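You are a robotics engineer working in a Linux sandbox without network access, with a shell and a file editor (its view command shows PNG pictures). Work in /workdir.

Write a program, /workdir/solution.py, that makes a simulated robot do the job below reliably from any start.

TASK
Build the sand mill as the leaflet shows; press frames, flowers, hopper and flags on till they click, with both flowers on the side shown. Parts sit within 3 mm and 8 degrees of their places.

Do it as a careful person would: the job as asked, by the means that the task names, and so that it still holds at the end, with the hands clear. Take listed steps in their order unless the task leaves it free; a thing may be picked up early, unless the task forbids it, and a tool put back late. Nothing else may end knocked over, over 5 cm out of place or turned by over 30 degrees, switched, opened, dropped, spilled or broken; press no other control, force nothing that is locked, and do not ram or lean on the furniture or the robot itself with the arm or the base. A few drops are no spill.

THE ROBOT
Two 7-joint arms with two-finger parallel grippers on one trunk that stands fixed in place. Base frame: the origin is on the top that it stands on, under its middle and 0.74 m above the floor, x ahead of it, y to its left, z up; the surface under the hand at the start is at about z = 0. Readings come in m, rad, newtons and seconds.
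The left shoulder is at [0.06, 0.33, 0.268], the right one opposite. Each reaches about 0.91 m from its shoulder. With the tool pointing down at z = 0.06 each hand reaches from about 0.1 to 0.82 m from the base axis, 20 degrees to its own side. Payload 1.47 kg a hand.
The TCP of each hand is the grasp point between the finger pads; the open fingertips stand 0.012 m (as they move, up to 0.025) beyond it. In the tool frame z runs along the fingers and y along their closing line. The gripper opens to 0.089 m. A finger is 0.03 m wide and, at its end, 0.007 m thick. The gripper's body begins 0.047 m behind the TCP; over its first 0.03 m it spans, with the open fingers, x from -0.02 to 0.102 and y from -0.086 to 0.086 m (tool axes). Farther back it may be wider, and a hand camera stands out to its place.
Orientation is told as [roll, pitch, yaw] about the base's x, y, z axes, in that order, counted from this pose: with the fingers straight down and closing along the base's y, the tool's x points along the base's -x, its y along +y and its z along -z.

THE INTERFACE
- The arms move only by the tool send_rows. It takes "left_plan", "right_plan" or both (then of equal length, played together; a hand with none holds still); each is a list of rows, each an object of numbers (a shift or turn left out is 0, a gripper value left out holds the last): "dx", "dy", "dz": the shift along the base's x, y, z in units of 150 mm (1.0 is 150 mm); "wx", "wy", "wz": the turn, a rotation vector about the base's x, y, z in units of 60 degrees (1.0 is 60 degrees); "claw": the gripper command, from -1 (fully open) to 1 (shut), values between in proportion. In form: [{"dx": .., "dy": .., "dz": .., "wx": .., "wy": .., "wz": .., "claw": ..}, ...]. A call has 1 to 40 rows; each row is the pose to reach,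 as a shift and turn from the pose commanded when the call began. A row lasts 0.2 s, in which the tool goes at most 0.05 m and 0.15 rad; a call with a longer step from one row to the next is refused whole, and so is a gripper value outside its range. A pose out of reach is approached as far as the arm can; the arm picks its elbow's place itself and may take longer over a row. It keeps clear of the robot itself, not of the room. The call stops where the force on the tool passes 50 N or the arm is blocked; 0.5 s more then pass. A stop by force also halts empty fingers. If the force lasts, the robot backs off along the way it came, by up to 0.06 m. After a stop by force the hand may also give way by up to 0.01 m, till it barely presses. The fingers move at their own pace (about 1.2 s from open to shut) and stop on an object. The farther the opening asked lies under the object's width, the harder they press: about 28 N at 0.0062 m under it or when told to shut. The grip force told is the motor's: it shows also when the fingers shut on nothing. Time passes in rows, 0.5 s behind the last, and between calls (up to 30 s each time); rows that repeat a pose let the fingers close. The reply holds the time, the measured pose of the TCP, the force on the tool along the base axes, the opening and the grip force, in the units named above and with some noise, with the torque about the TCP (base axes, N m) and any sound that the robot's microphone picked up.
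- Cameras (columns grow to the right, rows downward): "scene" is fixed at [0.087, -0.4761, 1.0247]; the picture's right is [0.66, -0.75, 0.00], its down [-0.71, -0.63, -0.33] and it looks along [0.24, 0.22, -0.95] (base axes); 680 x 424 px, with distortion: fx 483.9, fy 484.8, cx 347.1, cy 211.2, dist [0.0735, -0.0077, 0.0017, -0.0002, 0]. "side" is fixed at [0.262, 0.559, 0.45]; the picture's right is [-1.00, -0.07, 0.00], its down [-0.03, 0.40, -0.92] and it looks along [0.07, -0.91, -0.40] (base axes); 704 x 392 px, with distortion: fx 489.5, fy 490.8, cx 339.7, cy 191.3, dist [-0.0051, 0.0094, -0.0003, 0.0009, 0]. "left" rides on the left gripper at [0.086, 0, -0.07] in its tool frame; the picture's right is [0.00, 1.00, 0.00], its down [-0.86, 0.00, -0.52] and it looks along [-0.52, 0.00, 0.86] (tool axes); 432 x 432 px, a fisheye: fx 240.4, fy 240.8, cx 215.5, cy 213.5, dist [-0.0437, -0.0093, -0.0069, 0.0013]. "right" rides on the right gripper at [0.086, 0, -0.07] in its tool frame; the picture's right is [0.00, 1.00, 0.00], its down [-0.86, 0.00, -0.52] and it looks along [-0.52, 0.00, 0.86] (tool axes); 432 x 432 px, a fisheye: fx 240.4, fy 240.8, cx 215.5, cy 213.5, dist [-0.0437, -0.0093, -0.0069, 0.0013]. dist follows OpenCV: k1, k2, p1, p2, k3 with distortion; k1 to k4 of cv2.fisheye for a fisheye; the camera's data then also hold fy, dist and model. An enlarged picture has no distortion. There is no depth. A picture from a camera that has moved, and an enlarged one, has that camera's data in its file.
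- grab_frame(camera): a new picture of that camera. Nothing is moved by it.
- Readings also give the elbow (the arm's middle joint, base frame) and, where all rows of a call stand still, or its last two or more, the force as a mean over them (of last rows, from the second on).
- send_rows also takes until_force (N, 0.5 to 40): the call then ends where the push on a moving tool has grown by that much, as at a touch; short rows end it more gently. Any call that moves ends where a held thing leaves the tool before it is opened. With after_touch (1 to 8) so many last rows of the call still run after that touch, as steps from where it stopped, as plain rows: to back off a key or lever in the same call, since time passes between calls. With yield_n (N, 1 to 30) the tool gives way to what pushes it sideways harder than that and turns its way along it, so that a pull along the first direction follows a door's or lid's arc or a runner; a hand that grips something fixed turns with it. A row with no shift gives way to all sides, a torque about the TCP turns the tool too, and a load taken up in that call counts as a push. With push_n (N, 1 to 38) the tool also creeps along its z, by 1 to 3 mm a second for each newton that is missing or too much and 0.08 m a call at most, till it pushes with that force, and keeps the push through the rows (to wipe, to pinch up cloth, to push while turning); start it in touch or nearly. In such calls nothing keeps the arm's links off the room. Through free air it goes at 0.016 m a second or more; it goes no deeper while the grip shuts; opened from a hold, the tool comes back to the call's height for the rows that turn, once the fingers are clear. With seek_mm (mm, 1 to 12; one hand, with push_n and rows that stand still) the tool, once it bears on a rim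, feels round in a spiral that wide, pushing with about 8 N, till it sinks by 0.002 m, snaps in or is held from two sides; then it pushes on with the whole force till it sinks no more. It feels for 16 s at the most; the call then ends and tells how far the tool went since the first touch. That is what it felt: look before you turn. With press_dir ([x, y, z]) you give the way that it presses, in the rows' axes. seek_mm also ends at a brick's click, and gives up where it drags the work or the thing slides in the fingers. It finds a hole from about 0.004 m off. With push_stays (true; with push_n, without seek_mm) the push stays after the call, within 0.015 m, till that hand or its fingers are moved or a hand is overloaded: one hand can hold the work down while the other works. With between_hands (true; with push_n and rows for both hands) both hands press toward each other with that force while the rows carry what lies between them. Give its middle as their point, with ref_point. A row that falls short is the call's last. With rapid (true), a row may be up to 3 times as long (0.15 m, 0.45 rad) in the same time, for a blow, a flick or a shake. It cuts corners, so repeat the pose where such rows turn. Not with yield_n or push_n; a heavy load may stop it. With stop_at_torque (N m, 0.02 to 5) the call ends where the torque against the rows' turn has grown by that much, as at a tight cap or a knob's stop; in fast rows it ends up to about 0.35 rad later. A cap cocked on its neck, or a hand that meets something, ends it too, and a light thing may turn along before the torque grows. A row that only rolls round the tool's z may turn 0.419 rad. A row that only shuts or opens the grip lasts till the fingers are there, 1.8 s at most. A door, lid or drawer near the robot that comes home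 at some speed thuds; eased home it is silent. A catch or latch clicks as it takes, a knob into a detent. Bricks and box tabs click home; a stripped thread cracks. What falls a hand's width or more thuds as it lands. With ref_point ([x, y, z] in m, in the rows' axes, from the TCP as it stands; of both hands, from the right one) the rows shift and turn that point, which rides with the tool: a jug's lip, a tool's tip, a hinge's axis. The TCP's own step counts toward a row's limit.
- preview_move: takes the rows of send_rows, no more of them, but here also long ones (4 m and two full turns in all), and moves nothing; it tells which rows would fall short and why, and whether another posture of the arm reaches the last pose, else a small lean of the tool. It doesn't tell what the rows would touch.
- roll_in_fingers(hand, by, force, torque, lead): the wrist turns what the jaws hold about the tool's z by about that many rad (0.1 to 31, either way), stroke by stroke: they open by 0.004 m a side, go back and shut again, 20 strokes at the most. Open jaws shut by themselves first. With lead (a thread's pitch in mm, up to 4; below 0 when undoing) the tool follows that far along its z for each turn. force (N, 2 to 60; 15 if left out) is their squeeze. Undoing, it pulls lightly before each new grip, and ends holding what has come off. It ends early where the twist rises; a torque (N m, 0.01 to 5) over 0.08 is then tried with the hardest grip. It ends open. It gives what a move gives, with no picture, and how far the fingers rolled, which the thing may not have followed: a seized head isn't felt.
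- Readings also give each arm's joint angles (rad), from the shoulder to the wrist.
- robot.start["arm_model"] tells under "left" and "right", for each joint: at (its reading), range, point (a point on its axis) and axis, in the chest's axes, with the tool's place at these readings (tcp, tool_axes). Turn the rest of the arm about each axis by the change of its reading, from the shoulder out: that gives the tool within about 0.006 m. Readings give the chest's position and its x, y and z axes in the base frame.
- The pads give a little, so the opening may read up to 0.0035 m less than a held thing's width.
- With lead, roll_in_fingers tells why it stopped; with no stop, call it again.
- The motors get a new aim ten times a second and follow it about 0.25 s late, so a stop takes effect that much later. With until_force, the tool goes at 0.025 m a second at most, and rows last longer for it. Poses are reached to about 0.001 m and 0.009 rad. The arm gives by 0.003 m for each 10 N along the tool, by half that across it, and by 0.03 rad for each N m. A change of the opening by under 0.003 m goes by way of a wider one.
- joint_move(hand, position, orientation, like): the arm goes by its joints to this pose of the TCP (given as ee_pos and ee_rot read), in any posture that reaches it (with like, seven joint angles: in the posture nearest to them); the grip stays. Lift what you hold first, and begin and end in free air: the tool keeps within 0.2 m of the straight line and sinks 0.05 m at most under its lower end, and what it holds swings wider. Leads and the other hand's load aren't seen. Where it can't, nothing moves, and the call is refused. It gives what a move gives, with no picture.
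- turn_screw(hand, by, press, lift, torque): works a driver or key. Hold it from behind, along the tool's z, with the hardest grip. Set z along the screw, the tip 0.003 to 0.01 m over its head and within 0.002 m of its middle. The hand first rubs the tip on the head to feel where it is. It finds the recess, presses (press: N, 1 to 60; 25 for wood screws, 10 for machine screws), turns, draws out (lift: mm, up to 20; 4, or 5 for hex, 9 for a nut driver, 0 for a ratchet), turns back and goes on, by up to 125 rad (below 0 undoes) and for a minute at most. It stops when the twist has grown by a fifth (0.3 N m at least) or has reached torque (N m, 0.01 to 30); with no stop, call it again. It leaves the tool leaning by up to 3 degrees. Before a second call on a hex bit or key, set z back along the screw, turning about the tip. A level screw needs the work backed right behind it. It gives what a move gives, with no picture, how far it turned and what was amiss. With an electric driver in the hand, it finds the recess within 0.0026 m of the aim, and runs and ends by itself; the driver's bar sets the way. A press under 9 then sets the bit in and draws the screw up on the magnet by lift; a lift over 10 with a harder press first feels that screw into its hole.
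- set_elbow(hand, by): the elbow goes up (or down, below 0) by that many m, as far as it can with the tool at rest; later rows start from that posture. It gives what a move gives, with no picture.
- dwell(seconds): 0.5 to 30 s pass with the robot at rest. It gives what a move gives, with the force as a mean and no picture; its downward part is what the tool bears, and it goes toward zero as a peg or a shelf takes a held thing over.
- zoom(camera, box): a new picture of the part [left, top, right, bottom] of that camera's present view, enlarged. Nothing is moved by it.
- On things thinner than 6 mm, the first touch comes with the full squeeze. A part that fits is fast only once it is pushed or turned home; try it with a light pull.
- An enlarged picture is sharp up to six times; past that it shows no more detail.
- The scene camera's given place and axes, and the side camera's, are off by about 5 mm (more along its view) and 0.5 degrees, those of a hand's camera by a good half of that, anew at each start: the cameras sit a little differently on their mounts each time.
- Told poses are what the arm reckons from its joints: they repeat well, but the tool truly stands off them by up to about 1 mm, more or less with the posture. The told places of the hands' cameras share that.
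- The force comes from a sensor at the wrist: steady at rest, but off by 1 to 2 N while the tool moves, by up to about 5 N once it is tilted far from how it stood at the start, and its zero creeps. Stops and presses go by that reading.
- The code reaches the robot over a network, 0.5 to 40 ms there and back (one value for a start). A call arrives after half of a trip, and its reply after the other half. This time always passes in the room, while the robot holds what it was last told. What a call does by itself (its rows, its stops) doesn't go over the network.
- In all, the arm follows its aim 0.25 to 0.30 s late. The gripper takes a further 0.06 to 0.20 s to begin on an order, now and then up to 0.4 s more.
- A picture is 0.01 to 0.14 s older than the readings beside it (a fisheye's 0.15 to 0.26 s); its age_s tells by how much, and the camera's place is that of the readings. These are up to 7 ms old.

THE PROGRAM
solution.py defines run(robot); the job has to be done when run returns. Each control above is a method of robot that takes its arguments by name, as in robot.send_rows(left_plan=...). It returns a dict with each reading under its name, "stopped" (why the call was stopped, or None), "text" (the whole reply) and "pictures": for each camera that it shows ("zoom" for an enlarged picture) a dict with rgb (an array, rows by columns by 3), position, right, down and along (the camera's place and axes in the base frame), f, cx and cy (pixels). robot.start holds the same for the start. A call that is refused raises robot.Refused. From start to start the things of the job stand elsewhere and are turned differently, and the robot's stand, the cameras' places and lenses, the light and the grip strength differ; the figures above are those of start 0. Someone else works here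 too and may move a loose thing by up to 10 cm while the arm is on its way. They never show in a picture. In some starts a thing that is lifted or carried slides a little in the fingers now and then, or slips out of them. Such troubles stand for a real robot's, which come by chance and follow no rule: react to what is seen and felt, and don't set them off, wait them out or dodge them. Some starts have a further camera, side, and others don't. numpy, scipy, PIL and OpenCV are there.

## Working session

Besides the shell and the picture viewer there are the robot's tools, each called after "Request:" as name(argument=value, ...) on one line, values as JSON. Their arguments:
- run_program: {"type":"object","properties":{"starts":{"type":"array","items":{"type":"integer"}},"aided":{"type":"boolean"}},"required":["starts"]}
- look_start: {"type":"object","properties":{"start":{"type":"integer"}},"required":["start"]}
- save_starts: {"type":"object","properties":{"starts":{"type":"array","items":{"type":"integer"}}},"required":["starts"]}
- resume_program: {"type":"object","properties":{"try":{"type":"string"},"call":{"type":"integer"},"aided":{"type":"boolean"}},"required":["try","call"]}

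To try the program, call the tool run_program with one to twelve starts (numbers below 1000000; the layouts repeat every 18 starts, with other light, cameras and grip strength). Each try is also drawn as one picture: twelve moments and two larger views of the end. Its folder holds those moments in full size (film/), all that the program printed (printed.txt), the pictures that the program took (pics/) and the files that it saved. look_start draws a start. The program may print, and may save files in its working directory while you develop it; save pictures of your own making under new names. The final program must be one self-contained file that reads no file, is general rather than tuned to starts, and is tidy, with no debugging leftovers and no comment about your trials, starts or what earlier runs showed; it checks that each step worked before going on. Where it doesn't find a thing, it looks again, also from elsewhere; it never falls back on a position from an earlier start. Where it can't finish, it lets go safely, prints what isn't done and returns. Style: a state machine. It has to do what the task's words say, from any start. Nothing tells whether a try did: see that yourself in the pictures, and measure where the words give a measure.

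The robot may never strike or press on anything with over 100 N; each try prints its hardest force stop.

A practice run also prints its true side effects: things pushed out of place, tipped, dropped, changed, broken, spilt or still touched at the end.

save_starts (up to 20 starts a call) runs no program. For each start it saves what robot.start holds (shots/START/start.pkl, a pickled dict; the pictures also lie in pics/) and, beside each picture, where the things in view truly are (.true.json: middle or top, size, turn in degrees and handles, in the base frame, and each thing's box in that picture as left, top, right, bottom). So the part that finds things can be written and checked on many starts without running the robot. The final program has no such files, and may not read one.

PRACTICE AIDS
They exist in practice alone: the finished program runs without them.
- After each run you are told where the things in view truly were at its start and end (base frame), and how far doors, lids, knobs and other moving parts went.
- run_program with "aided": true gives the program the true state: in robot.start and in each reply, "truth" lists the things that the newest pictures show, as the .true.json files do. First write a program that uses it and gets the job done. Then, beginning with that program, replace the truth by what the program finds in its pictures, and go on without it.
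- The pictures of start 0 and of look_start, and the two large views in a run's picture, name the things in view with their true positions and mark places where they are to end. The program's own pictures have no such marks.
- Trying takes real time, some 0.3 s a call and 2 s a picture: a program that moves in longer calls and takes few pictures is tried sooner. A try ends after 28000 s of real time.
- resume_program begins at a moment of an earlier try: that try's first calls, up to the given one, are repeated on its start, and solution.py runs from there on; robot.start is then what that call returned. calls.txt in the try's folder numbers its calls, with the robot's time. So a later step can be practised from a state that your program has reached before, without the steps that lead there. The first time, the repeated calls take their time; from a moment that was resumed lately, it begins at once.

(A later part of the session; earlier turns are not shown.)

```bash
cd /workdir && ls && ls src x && wc -l src/*.py && cat src/a_geom.py src/b_mesh.py
```

```text
a.png
b.png
lg.py
m0.png
m1.png
m2.png
mont.py
o.sh
o2.sh
out.txt
pics
runs
shots
solution.py
src
start0
t0.py
t1.py
x
src:
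a_geom.py
b_mesh.py
c_parts.py
d_view.py
e_arm.py
f_hand.py

x:
armmodel.py
cal0.pkl
col.py
core0.py
dev.py
e1.py
e2.py
e3.py
e4.py
e5.py
e6.py
e7.py
e8.py
e9.py
g1.py
g2.py
g3.py
g4.py
geo.py
lib.py
man.py
mk.sh
models0.py
ov.py
p8.py
t4.py
t5.py
t6.py
t7.py
vis0.py
   94 src/a_geom.py
   93 src/b_mesh.py
  113 src/c_parts.py
  235 src/d_view.py
  178 src/e_arm.py
  139 src/f_hand.py
  852 total
import copy
import itertools
import math
import re
from dataclasses import dataclass, field

import cv2
import numpy as np
from scipy import ndimage
from scipy.spatial import Delaunay, cKDTree
from scipy.spatial.transform import Rotation

# ---------------------------------------------------------------------------
# Poses: 4 x 4 matrices, metres and radians
# ---------------------------------------------------------------------------

MM = 0.001
DEG = math.pi / 180
EX, EY, EZ = np.eye(3)
TOOL_DOWN = np.diag([-1.0, 1.0, -1.0, 1.0])


def norm(v):
    return float(np.linalg.norm(v))


def unit(v):
    v = np.asarray(v, float)
    return v / (np.linalg.norm(v, axis=-1, keepdims=True) + 1e-15)


def pose(place=(0, 0, 0), axes=None):
    T = np.eye(4)
    T[:3, 3] = place
    if axes is not None:
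        T[:3, :3] = axes
    return T


def shift(x=0.0, y=0.0, z=0.0):
    return pose((x, y, z))


def turn(vector, about=(0, 0, 0)):
    """The turn by a rotation vector about a point."""
    R = cv2.Rodrigues(np.asarray(vector, float))[0]
    return pose(about - R @ about, R)


def inv(T):
    return pose(-T[:3, :3].T @ T[:3, 3], T[:3, :3].T)


def apply(T, points):
    return np.asarray(points) @ T[:3, :3].T + T[:3, 3]


def rotvec(T):
    return Rotation.from_matrix(T[..., :3, :3]).as_rotvec()


def gap(A, B):
    """Shift and rotation vector that lead from pose A to pose B."""
    return B[:3, 3] - A[:3, 3], rotvec(B[:3, :3] @ A[:3, :3].T)


def moved(T, by=(0, 0, 0), vector=(0, 0, 0)):
    """T shifted, and turned about its own origin, in the outer axes."""
    return pose(T[:3, 3] + by, turn(vector)[:3, :3] @ T[:3, :3])


def line(A, B, step, angle):
    """Even steps from pose A (left out) to pose B."""
    by, vector = gap(A, B)
    n = max(1, math.ceil(max(norm(by) / step, norm(vector) / angle)))
    return [moved(A, by * i / n, vector * i / n) for i in range(1, n + 1)]


def swing(a, b):
    """The shortest rotation vector that takes direction a to direction b."""
    axis = np.cross(a, b)
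    if norm(axis) < 1e-9:
        axis = 1e-9 * unit(np.cross(a, EX if abs(a[0]) < 0.9 else EY))
    return unit(axis) * math.atan2(norm(axis), np.dot(a, b))


def heading(v):
    return math.atan2(v[1], v[0])


def wrap(angle):
    return (angle + math.pi) % (2 * math.pi) - math.pi


# ---------------------------------------------------------------------------
# Meshes: triangles that hide things, and edges that pictures are matched to
# ---------------------------------------------------------------------------

@dataclass
class Mesh:
    triangles: np.ndarray   # n x 3 corners
    edges: np.ndarray       # n x (two ends, the normals of the two faces)

    def __add__(self, other):
        return Mesh(np.concatenate([self.triangles, other.triangles]),
                    np.concatenate([self.edges, other.edges]))

    def at(self, T):
        ends, normals = apply(T, self.edges[:, :2]), self.edges[:, 2:] @ T[:3, :3].T
        return Mesh(apply(T, self.triangles), np.concatenate([ends, normals], 1))

    def copies(self, xs, ys=(0,)):
        return sum((self.at(shift(x, y)) for x in xs for y in ys), NOTHING)


NOTHING = Mesh(np.zeros((0, 3, 3)), np.zeros((0, 4, 3)))


def circle(r, n=24):
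    a = np.arange(n) * 2 * math.pi / n
    return r * np.c_[np.cos(a), np.sin(a)]


def oblong(x, y, r=0.0):
    """Outline with half sides x and y and corners of radius r."""
    arcs = np.linspace(0, math.pi / 2, 6) if r else [0]
    return np.array([[sx * (x - r) + r * math.cos(a + k * math.pi / 2),
                      sy * (y - r) + r * math.sin(a + k * math.pi / 2)]
                     for k, (sx, sy) in enumerate([(1, 1), (-1, 1), (-1, -1), (1, -1)]) for a in arcs])


def mirrored(half):
    return np.array(list(half) + [(-x, y) for x, y in reversed(half)], float)


def loft(levels):
    """The solid through outlines (counter-clockwise), each given with its height."""
    rings = np.array([np.c_[outline, np.full(len(outline), z)] for outline, z in levels])
    ahead = np.roll(rings, -1, 1)
    faces = unit(np.cross(ahead[1:] - rings[:-1], rings[1:] - ahead[:-1]))
    flat = np.broadcast_to(EZ, rings[:1].shape)
    around = np.stack([rings, ahead, np.concatenate([-flat, faces]), np.concatenate([faces, flat])], 2)
    along = np.stack([rings[:-1], rings[1:], np.roll(faces, 1, 1), faces], 2)
    triangles = [np.stack([rings[:-1], ahead[:-1], ahead[1:]], 2).reshape(-1, 3, 3),
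                 np.stack([rings[:-1], ahead[1:], rings[1:]], 2).reshape(-1, 3, 3)]
    for ring, order in ((rings[0], -1), (rings[-1], 1)):
        outline = ring[:, :2].astype(np.float32)
        triangles += [t[None, ::order] for t in ring[Delaunay(outline).simplices]
                      if cv2.pointPolygonTest(outline, tuple(t.mean(0)[:2]), False) > 0]
    return Mesh(np.concatenate(triangles), np.concatenate([around.reshape(-1, 4, 3), along.reshape(-1, 4, 3)]))


def prism(outline, low, high):
    return loft([(outline, low), (outline, high)])


def lathe(*profile, n=20):
    return loft([(circle(r, n), z) for r, z in profile])


def slab(outline, half):
    """A plate that stands in the xz plane."""
    return prism(np.asarray(outline, float), -half, half).at(turn(EX * 90 * DEG))


def hole(outline, z, facing=1):
    """The rim of a hole in a level face."""
    ring = np.c_[outline, np.full(len(outline), z)]
    normal = np.broadcast_to(facing * EZ, ring.shape)
    return Mesh(NOTHING.triangles, np.stack([ring, np.roll(ring, -1, 0), normal, 0 * normal], 1))


def hidden(points, eye, triangles, slack=0.6 * MM):
    """Which of the points lie behind a triangle as seen from the eye."""
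    a, b, c = np.moveaxis(triangles - eye, 1, 0)
    sides = np.stack([np.cross(b, a), np.cross(c, b), np.cross(a, c)])
    volume = (sides[0] * c).sum(1)
    sides, volume = sides[:, volume > 1e-13].astype(np.float32), volume[volume > 1e-13].astype(np.float32)
    rays = points - eye
    rays = (rays - slack * unit(rays)).astype(np.float32)
    out = np.zeros(len(points), bool)
    for i in range(0, len(points), 256):
        u, v, w = (rays[i:i + 256] @ side.T for side in sides)
        out[i:i + 256] = ((np.minimum(np.minimum(u, v), w) >= 0) & (u + v + w > volume)).any(1)
    return out
```

```bash
cd /workdir && cat src/c_parts.py src/d_view.py
```

```text
# ---------------------------------------------------------------------------
# The kit's parts, drawn in millimetres. Each part's origin is where it seats.
# ---------------------------------------------------------------------------

def in_metres(mesh):
    return Mesh(mesh.triangles * MM, mesh.edges * np.array([MM, MM, 1, 1])[:, None])


def base_mesh():
    wall = [(1.1, 0), (0, 10.5), (0.45, 11.55), (1.5, 12), (2.55, 11.55), (3, 10.5), (3.3, 5.5), (3.9, 4.4), (5, 4)]
    tray = loft([(oblong(80 - d, 57.5 - d, 12 - d), z) for d, z in wall])
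    slot = prism(oblong(9, 30), 4, 16) + hole(oblong(4.45, 20.45), 16)
    socket = prism(circle(9), 4, 28) + hole(circle(4.3), 28)
    return tray + slot.copies((-30, 30)) + socket.copies((-62, 62), (40,))


def frame_mesh(tenon, notch, top):
    outline = mirrored([(tenon, -10), (tenon, 0), (27.8, 0), (23.8, notch), (27.8, top),
                        (12, top), (3.8, notch + 11.5), (3.8, notch)])
    peg = lathe((2.95, top), (2.95, top + 5.6), (1.8, top + 7.2), n=12)
    return slab(outline, 3.85) + peg.copies((-21, 21))


def wheel_mesh(r):
    discs = prism(circle(r, 32), -19, -17) + prism(circle(r, 32), 17, 19)
    paddles = Mesh(prism(circle(r - 2, 8), -17, 17).triangles, NOTHING.edges)
    short_end = lathe((2, -36), (3, -34.5), (3, -25), (6.5, -25), (6.5, -19), n=16)
    long_end = lathe((6.5, 19), (6.5, 25), (3, 25), (3, 45.5), (2, 47), n=16)
    return discs + paddles + short_end + long_end


def plate_mesh(collar, bore, opening, opening_x):
    mesh = prism(oblong(50, 29), 0, 12) + prism(circle(collar), 12, 16)
    for z, collar_z, facing in ((12, 16, 1), (0, 0, -1)):
        mesh += hole(circle(bore), collar_z, facing) + hole(opening, z, facing).copies((-opening_x, opening_x))
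        mesh += hole(circle(3.65, 12), z, facing).copies((-30, 30), (-21, 21))
    return mesh


def flower_mesh():
    petal = np.linspace(-90 * DEG, 90 * DEG, 9)[:-1]
    outline = np.array([[12.75 * math.cos(b) + 7.3 * math.cos(a + b), 12.75 * math.sin(b) + 7.3 * math.sin(a + b)]
                        for b in np.arange(6) * 60 * DEG for a in petal])
    return prism(circle(7.4), 0, 9) + prism(outline, 9, 14) + prism(circle(9), 14, 15) + hole(circle(6), 15)


def hopper_mesh():
    return lathe((6.8, 0), (7.8, 1.5), (7.8, 9), (13.4, 9), (29.1, 31.2), (29.1, 47), (26.6, 47),
                 (26.6, 35.2), (20.5, 35.2), (4.5, 9), n=32)


def sieve_mesh():
    return prism(circle(25, 32), 0, 3.5) + lathe((6.5, 3.5), (6.5, 26), (5.1, 28), n=16)


def flag_mesh():
    pole = lathe((2, -9), (3, -7.5), (3, 0), (5.6, 0), (5.6, 3), (3.4, 3), (3.4, 72), n=16)
    return pole + slab([(2, 48.5), (25, 58.5), (2, 68.5)], 0.7).at(turn(EZ * 90 * DEG))


def spade_mesh():
    blade = slab(mirrored([(7.8, 58.8), (14.5, 64), (14.5, 87.5), (6, 98)]), 1.9)
    return lathe((2.8, 0), (3.8, 1.5), (3.8, 58.8), n=16) + blade


def rake_mesh():
    head = prism(oblong(15.9, 1.9), 59.7, 70.2) + prism(oblong(1.8, 1.9), 70.2, 88).copies(np.linspace(-14, 14, 4))
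    return lathe((2.8, 0), (3.8, 1.5), (3.8, 59.7), n=16) + head


def spread(points, size):
    """Indices of the points thinned to one for each cube of that size."""
    return np.unique(np.round(points / size).astype(int), axis=0, return_index=True)[1]


class Kind:
    """One kind of part: its colour, its shape and the turns about z that leave it alike (0: any)."""

    def __init__(self, name, colour, mesh, folds, count=1):
        self.name, self.colour, self.folds, self.count = name, colour, folds, count
        self.mesh = in_metres(mesh)
        edges = self.mesh.edges
        pieces = np.maximum(1, np.round(np.linalg.norm(edges[:, 1] - edges[:, 0], axis=1) / (1.8 * MM))).astype(int)
        share = np.concatenate([(np.arange(n) + 0.5) / n for n in pieces])[:, None]
        edges = np.repeat(edges, pieces, 0)
        self.edge_points = edges[:, 0] * (1 - share) + edges[:, 1] * share
        self.edge_ways = np.concatenate([unit(edges[:, 1:2] - edges[:, :1]), edges[:, 2:]], 1)
        skin = []
        for corners in self.mesh.triangles:
            n = math.ceil(np.linalg.norm(corners - np.roll(corners, 1, 0), axis=1).max() / (2 * MM))
            i, j = np.triu_indices(n + 1)
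            skin.append(np.c_[i, j - i, n - j] / n @ corners)
        skin = np.concatenate([self.mesh.triangles.reshape(-1, 3)] + skin)
        self.skin = skin[spread(skin, 3 * MM)]
        self.middle = (skin.min(0) + skin.max(0)) / 2
        self.radius = float(np.linalg.norm(skin - self.middle, axis=1).max())


BASE = Kind("base", "green", base_mesh(), 1)
TALL_FRAME = Kind("blue frame", "blue", frame_mesh(19.8, 36.6, 79.8), 2, count=2)
SHORT_FRAME = Kind("teal frame", "teal", frame_mesh(10.8, 27.8, 61.8), 2, count=2)
BIG_WHEEL = Kind("yellow wheel", "yellow", wheel_mesh(32), 0)
SMALL_WHEEL = Kind("orange wheel", "orange", wheel_mesh(24), 0)
FLOOR = Kind("floor", "white", plate_mesh(16, 13, oblong(4.5, 11.5), 30), 2)
ROOF = Kind("roof", "purple", plate_mesh(12, 8.6, circle(3.5, 12), 42), 2)
FLOWER = Kind("flower", "pink", flower_mesh(), 6, count=2)
HOPPER = Kind("hopper", "red", hopper_mesh(), 0)
SIEVE = Kind("sieve", "white", sieve_mesh(), 0)
FLAG = Kind("flag", "yellow", flag_mesh(), 1, count=2)
SPADE = Kind("spade", "red", spade_mesh(), 2)
RAKE = Kind("rake", "blue", rake_mesh(), 2)


# ---------------------------------------------------------------------------
# Pictures, and fitting the parts' edges to them
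# ---------------------------------------------------------------------------

HUES = {  # from, to (degrees) and least saturation
    "wood": (18, 42, 0.26), "green": (100, 150, 0.25), "teal": (152, 200, 0.27), "blue": (204, 246, 0.27),
    "purple": (252, 296, 0.22), "pink": (312, 347, 0.3), "red": (347, 374, 0.42),
    "orange": (14, 31, 0.66), "yellow": (39, 64, 0.6)}
COLOURS = ["other", "dark", "white"] + list(HUES)
WOOD_SHARES = np.array([0.43, 0.338, 0.232])


class Camera:
    """What is learnt about a camera: how it sits off its told place, and its white balance."""

    sigma = (3, 3, 3, 0.35, 0.35, 0.35)

    def __init__(self):
        self.error = np.eye(4)
        self.gains = np.ones(3)

    def nudge(self, change):
        self.error = self.error @ change


class View:
    """A picture with its camera, and the grippers (triangles) and arms (balls) that may hide things in it."""

    def __init__(self, picture, camera, triangles=NOTHING.triangles, balls=np.zeros((0, 4))):
        self.camera, self.triangles, self.balls = camera, triangles, balls
        axes = np.c_[picture["right"], picture["down"], picture["along"]]
        self.told = pose(picture["position"], Rotation.from_matrix(axes).as_matrix())
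        self.sigma = (0.3, 0.3, 0.3, 0.06, 0.06, 0.06)
        self.focal = np.array([picture["f"], picture.get("fy", picture["f"])])
        self.centre = np.array([picture["cx"], picture["cy"]])
        self.model, self.dist = picture.get("model"), picture.get("dist")
        self.rgb = np.asarray(picture["rgb"])
        self.size = np.array(self.rgb.shape[1::-1])
        self._labels = None

    def nudge(self, change):
        self.told = self.told @ change

    @property
    def pose(self):
        return self.told @ self.camera.error

    @property
    def eye(self):
        return self.pose[:3, 3]

    @property
    def labels(self):
        """For each pixel, its index in COLOURS."""
        if self._labels is None:
            rgb = cv2.GaussianBlur(self.rgb.astype(np.float32), (0, 0), 0.7) * np.float32(self.camera.gains / 255)
            h, s, v = cv2.split(cv2.cvtColor(rgb, cv2.COLOR_RGB2HSV))
            labels = np.zeros(h.shape, np.uint8)
            labels[(s < 0.2) & (v > 0.55)] = COLOURS.index("white")
            for name, (low, high, least) in HUES.items():
                labels[((h - low) % 360 < high - low) & (s > least)] = COLOURS.index(name)
            labels[(h > 43) & (h < 64) & (s > 0.4)] = COLOURS.index("yellow")
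            labels[(v < 0.07) | ((v < 0.3) & (s * v < 0.07))] = COLOURS.index("dark")
            self._labels = labels
        return self._labels

    def mask(self, colour):
        return self.labels == COLOURS.index(colour)

    def project(self, points, rim=1.02):
        x, y, z = np.moveaxis(apply(inv(self.pose), points), -1, 0)
        if self.model == "fisheye":
            r = np.hypot(x, y) + 1e-12
            angle = np.minimum(np.arctan2(r, z), 1.4)
            scale = angle * np.polyval([*self.dist[::-1], 1], angle ** 2) / r
            scale = np.where(angle < rim, scale, 100 / r)
            x, y = x * scale, y * scale
        else:
            x, y = x / np.maximum(z, 1e-3), y / np.maximum(z, 1e-3)
            if self.dist is not None:
                k1, k2, p1, p2, k3 = self.dist
                r2 = np.minimum(x * x + y * y, 1.5)
                scale = np.polyval([k3, k2, k1, 1], r2) + 2 * (p1 * y + p2 * x)
                x, y = x * scale + p2 * r2, y * scale + p1 * r2
        return np.stack([x, y], -1) * self.focal + self.centre

    def inside(self, pixels, border=0):
        return ((pixels >= border) & (pixels <= self.size - 1 - border)).all(-1)

    def read(self, image, points, outside=0):
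        """The image's values where the points show."""
        pixels = self.project(points)
        u, v = np.moveaxis(np.clip(np.round(pixels), 0, self.size - 1).astype(int), -1, 0)
        return np.where(self.inside(pixels), image[v, u], outside)

    def shows(self, points, triangles=NOTHING.triangles):
        """Which points lie in the picture, hidden neither by the robot nor by the triangles."""
        eye = self.eye
        rays, centres = points - eye, self.balls[:, :3] - eye
        share = np.clip(rays @ centres.T / (rays ** 2).sum(1)[:, None], 0, 1)
        clear = (np.linalg.norm(share[..., None] * rays[:, None] - centres, axis=2) > self.balls[:, 3]).all(1)
        clear &= self.inside(self.project(points), 4)
        clear[clear] = ~hidden(points[clear], eye, np.concatenate([triangles, self.triangles]))
        return clear

    def silhouette(self, triangles):
        a, b, c = np.moveaxis(triangles - self.eye, 1, 0)
        corners = self.project(triangles[(np.cross(b, a) * c).sum(1) > 0])
        image = np.zeros(self.rgb.shape[:2], np.uint8)
        for t in np.round(corners[(np.abs(corners) < 4000).all((1, 2))] * 16).astype(np.int32):
            cv2.fillConvexPoly(image, t, 1, shift=4)
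        return image


class Matches:
    """The visible edge points of some parts in a view, and the picture's edges across each."""

    def __init__(self, view, body, cover, reach):
        eye = view.eye
        rows = []
        for kind, T in body.pieces:
            points, ways = apply(T, kind.edge_points), kind.edge_ways @ T[:3, :3].T
            a, b = np.einsum("nkj,nj->kn", ways[:, 1:], unit(eye - points))
            outline = a * b < 0
            crease = ((ways[:, 1] * ways[:, 2]).sum(1) < 0.6) & (np.maximum(a, b) > 0.1)
            colour = np.full(len(points), COLOURS.index(kind.colour))
            rows.append(np.c_[points, ways[:, 0], ways[:, 1] + ways[:, 2], outline, colour][outline | crease])
        rows = np.concatenate(rows)
        rows = rows[view.shows(rows[:, :3], cover)]
        self.points = rows[:, :3]
        if len(rows):
            self._search(view, rows[:, 3:6], rows[:, 6:9], rows[:, 9:10] > 0, rows[:, 10:], reach)

    def _search(self, view, tangents, outwards, outline, colour, reach):
        pixels = view.project(self.points)
        slopes = np.stack([view.project(self.points + 1e-5 * a) - pixels for a in np.eye(3)], 2) / 1e-5
        along = unit(np.einsum("nij,nj->ni", slopes, tangents))
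        across = along[:, ::-1] * [-1, 1]
        across[np.einsum("ni,nij,nj->n", across, slopes, outwards) < 0] *= -1
        self.slopes = np.einsum("ni,nij->nj", across, slopes)
        self.scale = np.linalg.norm(self.slopes, axis=1)
        span = int(np.clip(2.5 * reach * np.median(self.scale), 4, 40))
        steps = np.arange(-span - 2, span + 3)
        image = cv2.GaussianBlur(np.sqrt(view.rgb.astype(np.float32) * 255), (0, 0), 0.8)
        grid = (pixels[:, None] + across[:, None] * steps[:, None]).astype(np.float32)
        profile = sum(cv2.remap(image, grid + np.float32(side * along[:, None]), None, cv2.INTER_CUBIC,
                                borderMode=cv2.BORDER_REPLICATE) for side in (-1.5, 0, 1.5)) / 3
        change = np.linalg.norm(profile[:, 2:] - profile[:, :-2], axis=2)
        before, here, after = change[:, :-2], change[:, 1:-1], change[:, 2:]
        peak = (here > before) & (here >= after) & (here > 5)
        own = cv2.remap(view.labels, grid, None, cv2.INTER_NEAREST) == colour
        inner, outer = own[:, :-4] | own[:, 1:-3], own[:, 4:]
        fitting = np.where(outline, inner * (1 - 0.55 * outer), 0.7 * (inner | outer))
        self.offsets = steps[2:-2] + peak * 0.5 * (before - after) / np.minimum(before - 2 * here + after, -1e-6)
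        self.weights = peak * here / (here + 15) * np.maximum(fitting, 0.12)

    def pull(self, guess, reach):
        """Where the nearest edges lie (pixels across), how sure each is, and its weight in a fit."""
        width = np.maximum(0.75, reach * self.scale)
        near = self.weights * np.exp(-0.5 * ((self.offsets - guess[:, None]) / width[:, None]) ** 2)
        total = near.sum(1) + 1e-9
        sure = total / (total + 0.08)
        return (near * self.offsets).sum(1) / total, sure, sure / width ** 2 / max(6, len(sure) / 40)

    def jacobian(self, frame):
        """Pixels across for each shift and turn of the points in that frame."""
        R = frame[:3, :3]
        return np.c_[self.slopes @ R, np.cross(self.points - frame[:3, 3], self.slopes) @ R]


class Body:
    """Pieces (kind, pose) that move as one in a fit.

    sigma tells how far they may be off (mm and degrees) along and about the axes of the frame.
    After a fit, score is the share of their visible edge that the pictures confirm.
    """

    def __init__(self, pieces, sigma, frame=None):
        self.pieces, self.sigma = list(pieces), sigma
        kind, T = self.pieces[0]
        self.frame = pose(apply(T, kind.middle)) if frame is None else frame
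        self.score, self.points = 0.0, 0

    @property
    def pose(self):
        return self.pieces[0][1]

    def nudge(self, change):
        motion = self.frame @ change @ inv(self.frame)
        self.pieces = [(kind, motion @ T) for kind, T in self.pieces]
        self.frame = self.frame @ change


def triangles_of(pieces):
    return np.concatenate([NOTHING.triangles] + [apply(T, kind.mesh.triangles) for kind, T in pieces])


def fit(bodies, views, others=(), reach=2.5 * MM, cameras=()):
    """Move the bodies (and the cameras' mounts, if given) till their edges lie on those of the views.

    The other pieces only hide things.
    """
    views = [copy.copy(view) for view in views if view.labels is not None]
    unknowns = [*bodies, *views, *cameras]
    column = {id(thing): slice(6 * i, 6 * i + 6) for i, thing in enumerate(unknowns)}
    sigma = np.maximum([thing.sigma for thing in unknowns], 1e-3) * np.repeat([MM, DEG], 3)
    stiffness, state = sigma.ravel() ** -2.0, np.zeros(sigma.size)
    for width in np.geomspace(reach, 0.25 * MM, 2 + int(math.log2(reach / (0.25 * MM)))):
        cover = triangles_of([piece for body in bodies for piece in body.pieces] + list(others))
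        terms = []
        for body, view in itertools.product(bodies, views):
            matches = Matches(view, body, cover, width)
            if len(matches.points):
                J = np.zeros((len(matches.points), sigma.size))
                J[:, column[id(body)]] = matches.jacobian(body.frame)
                for thing in (view, view.camera):
                    if id(thing) in column:
                        J[:, column[id(thing)]] = -matches.jacobian(view.pose)
                terms.append((body, matches, J))
        step = np.zeros(sigma.size)
        for _ in range(8):
            normal, target = np.diag(stiffness), -stiffness * state
            for _, matches, J in terms:
                offsets, _, weights = matches.pull(J @ step, width)
                normal += J.T @ (J * weights[:, None])
                target += J.T @ (weights * offsets)
            step = np.linalg.solve(normal, target)
        state += step
        for thing, change in zip(unknowns, step.reshape(-1, 6)):
            thing.nudge(pose(change[:3]) @ turn(change[3:]))
    for body in bodies:
        sure = np.concatenate([[]] + [m.pull(J @ step, width)[1] for b, m, J in terms if b is body])
        body.score, body.points = sure.sum() / (len(sure) + 4), len(sure)
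```

```bash
cd /workdir && cat src/e_arm.py src/f_hand.py
```

```text
# ---------------------------------------------------------------------------
# The robot's shape and kinematics
# ---------------------------------------------------------------------------

WIDE_OPEN = 88.8 * MM
PAD_HALF, PAD_LENGTH = 15 * MM, 36 * MM
# Boxes in mm (x, y and z, each from and to). A finger's count from its pad's tip, the others from the TCP.
FINGER_BOXES = np.array([(-15, 15, 0, 7, -38, 0), (-9, 9, 0, 12, -38, -10), (-15, 15, 3, 19, -54, -38),
                         (-10, 10, 10, 34, -69, -48)])
PALM_BOXES = np.array([(-22, 22, -53, 53, -77, -47), (-32, 32, -53, 53, -110, -77), (-39, 39, -50, 50, -150, -110),
                       (66, 104, -16, 16, -100, -58), (30, 80, -6, 6, -120, -85)])
JOINT_GIVE = np.array([0.8, 0.8, 1.2, 1.4, 1.4, 1.2, 1.2]) * 1e-3   # rad for each N m
# Balls in the base frame (centre and radius) that hold the stand between the arms.
TRUNK_BALLS = np.array([(0, 0, 0.02, 0.055), (0, 0, 0.06, 0.055), (0, 0, 0.1, 0.045), (0.045, 0, 0.105, 0.04),
                        *((-0.015 - 0.012 * i, 0, 0.14 + 0.04 * i, 0.035) for i in range(16))])


def tip_reach(width):
    """How far the fingertips stand beyond the TCP: their linkage swings on an arc."""
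    return math.sqrt((55 * MM) ** 2 - (width / 2 - 8.9 * MM) ** 2) - 30 * MM


def gripper_boxes(width):
    """The gripper at that opening as boxes in the tool frame: n x 3 axes x (from, to)."""
    finger = FINGER_BOXES.reshape(-1, 3, 2) * MM + np.array([0, width / 2, tip_reach(width)])[:, None]
    other = finger.copy()
    other[:, 1] = -finger[:, 1, ::-1]
    links = np.array([(-10, 10), (-42, 42), (-85, -44)]) * MM + np.outer(EY, (-width / 2, width / 2))
    return np.concatenate([finger, other, [links], PALM_BOXES.reshape(-1, 3, 2) * MM])


def box_corners(boxes):
    return np.array([corner for box in boxes for corner in itertools.product(*box)])


def box_triangles(boxes, margin=0.0):
    return np.concatenate([
        prism(oblong(*(np.ptp(box[:2], axis=1) / 2 + margin)) + box[:2].mean(1), box[2, 0] - margin,
              box[2, 1] + margin).triangles for box in boxes])


def box_balls(boxes, size):
    """Balls that fill the boxes, one for each cell of about that size."""
    balls = []
    for box in boxes:
        cells = np.ceil(np.ptp(box, axis=1) / size - 1e-6).astype(int)
        side = np.ptp(box, axis=1) / cells
        centres = box[:, 0] + (np.indices(cells).reshape(3, -1).T + 0.5) * side
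        balls.append(np.c_[centres, np.full(len(centres), 0.42 * norm(side))])
    return np.concatenate(balls)


def box_distance(boxes, points):
    """For each point, the distance to the nearest box (below 0 inside)."""
    beyond = np.abs(points[:, None] - boxes.mean(2)) - np.ptp(boxes, axis=2) / 2
    return (np.linalg.norm(np.maximum(beyond, 0), axis=2) + np.minimum(beyond.max(2), 0)).min(1)


def ball_gaps(a, b):
    """The gaps between two sets of balls: ... x len(a) x len(b)."""
    return np.linalg.norm(a[..., None, :3] - b[..., None, :, :3], axis=-1) - a[..., None, 3] - b[..., None, :, 3]


class Arm:
    """One arm's kinematics. Postures are arrays of seven angles, and may come many at once."""

    def __init__(self, model, chest):
        self.known = np.array(model["at"])
        self.limits = np.array(model["range"])
        self.points = apply(chest, model["point"])
        self.axes = unit(np.array(model["axis"]) @ chest[:3, :3].T)
        self.tool = chest @ pose(model["tcp"], Rotation.from_matrix(np.array(model["tool_axes"]).T).as_matrix())
        self.shoulder, self.mirror = self.points[1], np.sign(self.axes[0, 2])
        self._crosses = np.array([np.cross(np.eye(3), axis) for axis in self.axes])
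        self._wrap_in_balls()

    def _wrap_in_balls(self):
        shoulder, upper, elbow, wrist, flange = self.points[[1, 2, 3, 5, 6]]
        rise, side, out, across = unit(upper - shoulder), *self.axes[[1, 3, 5]] * self.mirror
        fore = self.axes[4] * np.sign(self.axes[4] @ (wrist - elbow))
        along = self.tool[:3, 2]
        balls = [(0, shoulder * [1, 1, 0] - 0.025 * EZ, 0.07)]
        balls += [(0, shoulder * [1, 1, share], 0.055) for share in np.linspace(0.15, 1, 7)]
        balls += [(1, shoulder + side * d, 0.06) for d in (0.04, 0.08)]
        balls += [(2, shoulder + rise * a + side * d, 0.056) for a, d in ((0.06, 0.075), (0.12, 0.045), (0.18, 0.005))]
        balls += [(3, upper - 0.06 * rise, 0.054), (3, elbow, 0.056), (3, elbow - 0.06 * out, 0.056)]
        balls += [(4, (elbow + wrist - 0.24 * fore) / 2 - 0.06 * out, 0.052), (4, wrist - 0.23 * fore - 0.025 * out, 0.052)]
        balls += [(5, wrist - fore * a - across * d, r) for a, d, r in (
            (0.19, 0, 0.045), (0.145, 0.005, 0.04), (0.1, 0.035, 0.037), (0.05, 0.06, 0.04), (0, 0.055, 0.046))]
        balls += [(6, wrist, 0.05), (6, (wrist + flange - 0.095 * along) / 2, 0.047)]
        balls += [(6, flange - along * a, 0.046) for a in (0.02, 0.055, 0.09)]
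        self.links = np.array([link for link, _, _ in balls])
        self.centres = np.array([[*centre, 1] for _, centre, _ in balls])
        self.radii = np.array([radius for _, _, radius in balls])

    def motions(self, postures):
        """How the foot and each link have moved from the known posture: ... x 8 x 4 x 4."""
        angles = (np.asarray(postures) - self.known)[..., None, None]
        joints = np.zeros(angles.shape[:-2] + (4, 4))
        joints[..., :3, :3] = np.sin(angles) * self._crosses + (1 - np.cos(angles)) * (self._crosses @ self._crosses)
        joints[..., :3, 3] = -np.einsum("...ij,...j->...i", joints[..., :3, :3], self.points)
        joints += np.eye(4)
        chain = [np.broadcast_to(np.eye(4), joints[..., 0, :, :].shape)]
        for i in range(7):
            chain.append(chain[-1] @ joints[..., i, :, :])
        return np.stack(chain, -3)

    def tool_at(self, postures):
        return self.motions(postures)[..., 7, :, :] @ self.tool

    def balls(self, postures):
        centres = np.einsum("...ij,...j->...i", self.motions(postures)[..., self.links, :, :], self.centres)
        centres[..., 3] = self.radii
        return centres

    def twists(self, links):
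        """How the tool shifts and turns with each joint: ... x 7 x 6."""
        joints, tcp = links[..., :7, :3, :], (links[..., 7:, :, :] @ self.tool)[..., :3, 3]
        axes = (joints[..., :3] @ self.axes[..., None])[..., 0]
        points = (joints[..., :3] @ self.points[..., None])[..., 0] + joints[..., 3]
        return np.concatenate([np.cross(axes, tcp - points), axes], -1)

    def give(self, posture, force, lever):
        """The shift and turn by which the tool yields to a force that acts so far from the TCP."""
        links = self.motions(posture)
        J, along = self.twists(links), (links[7] @ self.tool)[:3, 2]
        wrench = np.r_[force, np.cross(lever, force)]
        yielding = J.T @ (JOINT_GIVE * (J @ wrench)) + wrench * np.repeat([0.17 * MM, 0.022], 3)
        return yielding[:3] + 0.11 * MM * along * (along @ force), yielding[3:]

    def solve(self, goals, seeds, elbow_freedom=1.0):
        """Postures near the seeds that reach the goals, and which of them do so within the joints' ranges."""
        q = np.array(seeds, float)
        freedom = np.array([1, 1, elbow_freedom, 1, 1, 1, 1])
        for _ in range(14):
            links = self.motions(q)
            tools = links[:, 7] @ self.tool
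            miss = np.c_[goals[..., :3, 3] - tools[:, :3, 3],
                         0.3 * rotvec(goals[..., :3, :3] @ tools[:, :3, :3].swapaxes(1, 2))]
            if np.abs(miss).max() < 1e-4:
                break
            J = self.twists(links) * np.repeat([1, 0.3], 3) * freedom[:, None]
            step = (J @ np.linalg.solve(J.swapaxes(1, 2) @ J + 1e-4 * np.eye(6), miss[..., None]))[..., 0] * freedom
            q += step / np.maximum(1, np.abs(step).max(1, keepdims=True) / 0.7)
        q[:, ::2] = wrap(q[:, ::2])
        within = ((q > self.limits[:, 0] + 0.1) & (q < self.limits[:, 1] - 0.1)).all(1)
        return q, within & (np.abs(miss).max(1) < 1e-3)

    def follow(self, posture, poses):
        """The postures that rows through these poses lead to, or None if the arm cannot follow them."""
        path = [np.asarray(posture)]
        for T in poses:
            q, good = self.solve(T, path[-1:])
            if not good[0] or np.abs(q[0] - path[-1]).max() > 0.45:
                return None
            path.append(q[0])

    def strain(self, q):
        """How awkward postures are."""
        spare = np.minimum(q - self.limits[:, 0], self.limits[:, 1] - q)
        straight_wrist = np.maximum(0, 0.45 - np.abs(q[..., 5]))
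        return (0.8 * np.abs(q[..., 2]) + 0.25 * np.abs(q[..., 4]) + 0.08 * np.abs(q[..., 6]) + 3 * straight_wrist
                + 3 * np.maximum(0, 0.35 - spare).sum(-1) + 1.5 * np.maximum(0, 1.1 - q[..., 3]))

    def postures(self, goal):
        """The different postures that reach the goal, the easiest first."""
        bearing = heading(goal[:3, 3] - 0.2 * goal[:3, 2] - self.shoulder) * self.mirror
        seeds = np.array([(bearing - 0.7 * elbow, 0, elbow, 2, roll, 1.2, 0)
                          for elbow in (0, -0.7, 0.7) for roll in (0, -1.6, 1.6)])
        left_over = rotvec(self.tool_at(seeds)[:, :3, :3].swapaxes(1, 2) @ goal[:3, :3])[:, 2]
        seeds[:, 6] = left_over * np.sign(self.axes[6] @ self.tool[:3, 2])
        q, good = self.solve(goal, seeds, elbow_freedom=0.15)
        q = q[good]
        q = q[np.argsort(self.strain(q))]
        return [p for i, p in enumerate(q) if not (np.abs(q[:i] - p).max(1, initial=0) < 0.3).any()]


# ---------------------------------------------------------------------------
# Driving the robot
# ---------------------------------------------------------------------------

class Trouble(Exception):
    """A step did not go as planned."""


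class Hand:
    """One arm with its gripper and camera."""

    def __init__(self, rig, name):
        self.rig, self.name = rig, name
        start = rig.robot.start
        self.arm = Arm(start["arm_model"][name], pose(start["chest position"], np.array(start["chest axes"]).T))
        self.camera = Camera()
        self.lens = View(start["pictures"][name], self.camera)
        self.mount = inv(self.pose) @ self.lens.told
        self.aim = self.pose

    def reading(self, what):
        return np.array(self.rig.readings[f"{self.name}_{what}"], float)

    @property
    def pose(self):
        return pose(self.reading("ee_pos"), Rotation.from_euler("xyz", self.reading("ee_rot")).as_matrix()) @ TOOL_DOWN

    @property
    def posture(self):
        return self.reading("joint angles")

    @property
    def width(self):
        return float(np.clip(self.reading("width"), 0, WIDE_OPEN))

    @property
    def force(self):
        return self.reading("wrist_force")

    def view_from(self, tool):
        """What the camera's geometry would be with the tool at that pose."""
        view = copy.copy(self.lens)
        view.told = tool @ self.mount
        return view

    def rows(self, poses, width=None, **options):
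        """Send the poses as rows. Tells why they were stopped, or None."""
        plan = []
        for T in poses:
            by, vector = gap(self.aim, T)
            plan.append(dict(zip(("dx", "dy", "dz", "wx", "wy", "wz"), np.r_[by / 0.15, vector / (60 * DEG)].tolist())))
            if width is not None:
                plan[-1]["claw"] = float(np.clip(1 - 2 * width / WIDE_OPEN, -1, 1))
        stopped = self.rig.call("send_rows", **{f"{self.name}_plan": plan}, **options)["stopped"]
        if stopped and "on the row's line" in stopped:
            way = gap(self.aim, poses[-1])[0]
            self.aim = moved(self.aim, way * (gap(self.aim, self.pose)[0] @ way) / (way @ way + 1e-12))
        else:
            self.aim = self.pose if stopped or "push_n" in options else poses[-1]
        return stopped

    def glide(self, *goals, step=25 * MM, width=None, **options):
        """Go in straight lines through the goals. Tells why it was stopped, or None."""
        poses = [T for A, B in zip((self.aim, *goals), goals) for T in line(A, B, step, 0.13)]
        for i in range(0, len(poses), 40):
            stopped = self.rows(poses[i:i + 40], width, **options)
            if stopped:
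                return stopped
        return None

    def push(self, way, force, step=1.5 * MM):
        """Go along the way till the push has grown by that force. Tells whether it did."""
        return bool(self.glide(moved(self.aim, way), step=step, until_force=force))

    def grip(self, width):
        self.rows([self.aim] * 2, width)

    def jump(self, posture, goal=None):
        """Go by the joints to a posture."""
        goal = self.arm.tool_at(posture) if goal is None else goal
        angles = Rotation.from_matrix((goal @ TOOL_DOWN)[:3, :3]).as_euler("xyz")
        reply = self.rig.call("joint_move", hand=self.name, position=goal[:3, 3].tolist(),
                              orientation=angles.tolist(), like=np.asarray(posture).tolist())
        self.aim = self.pose if reply["stopped"] else goal
        if reply["stopped"]:
            raise Trouble(f"the {self.name} arm was stopped: {reply['stopped']}")


class Rig:
    """The robot: its newest readings, its hands and its cameras."""

    def __init__(self, robot):
        self.robot = robot
        self.readings = dict(robot.start)
        self.clicks = 0
        self.at_rest = True
        self.hands = [Hand(self, "left"), Hand(self, "right")]

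    def other(self, hand):
        return self.hands[hand is self.hands[0]]

    def call(self, control, **arguments):
        try:
            reply = getattr(self.robot, control)(**arguments)
        except self.robot.Refused as refusal:
            raise Trouble(f"{control} was refused: {refusal}") from None
        self.readings.update(reply)
        self.clicks += bool(re.search(r"heard.*(snap|click)", reply["text"]))
        self.at_rest = control in ("dwell", "zoom", "grab_frame")
        return reply

    def view(self, picture, camera):
        grippers = [apply(hand.pose, box_triangles(gripper_boxes(hand.width)[:-2 if hand.camera is camera else None], 1 * MM))
                    for hand in self.hands]
        balls = [hand.arm.balls(hand.posture) for hand in self.hands]
        return View(picture, camera, np.concatenate(grippers), np.concatenate(balls + [TRUNK_BALLS]))

    def picture(self, control, **arguments):
        if not self.at_rest:
            self.call("dwell", seconds=0.5)
        return next(iter(self.call(control, **arguments)["pictures"].values()))

    def wide_view(self, hand):
        return self.view(self.picture("grab_frame", camera=hand.name), hand.camera)

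    def close_view(self, hand, points, margin=8 * MM):
        """An enlarged view of the points from a hand's camera, or None if it does not look their way."""
        lens = hand.view_from(hand.pose)
        rays = apply(inv(lens.pose), points)
        rays = rays[unit(rays)[:, 2] > math.cos(50 * DEG)]
        if len(rays) < 0.4 * len(points):
            return None
        slopes = rays[:, :2] / rays[:, 2:]
        middle, half = (slopes.min(0) + slopes.max(0)) / 2, np.ptp(slopes, axis=0).max() / 2 + margin / rays[:, 2].mean()
        ends = lens.project(apply(lens.pose, [(*(middle + (0, side * half)), 1) for side in (-1, 1)]), rim=np.inf)
        box = np.clip([ends[:, 0].mean() - 12, ends[0, 1], ends[:, 0].mean() + 12, ends[1, 1] + 1], 0, lens.size[0])
        return self.view(self.picture("zoom", camera=hand.name, box=box.astype(int).tolist()), hand.camera)
```

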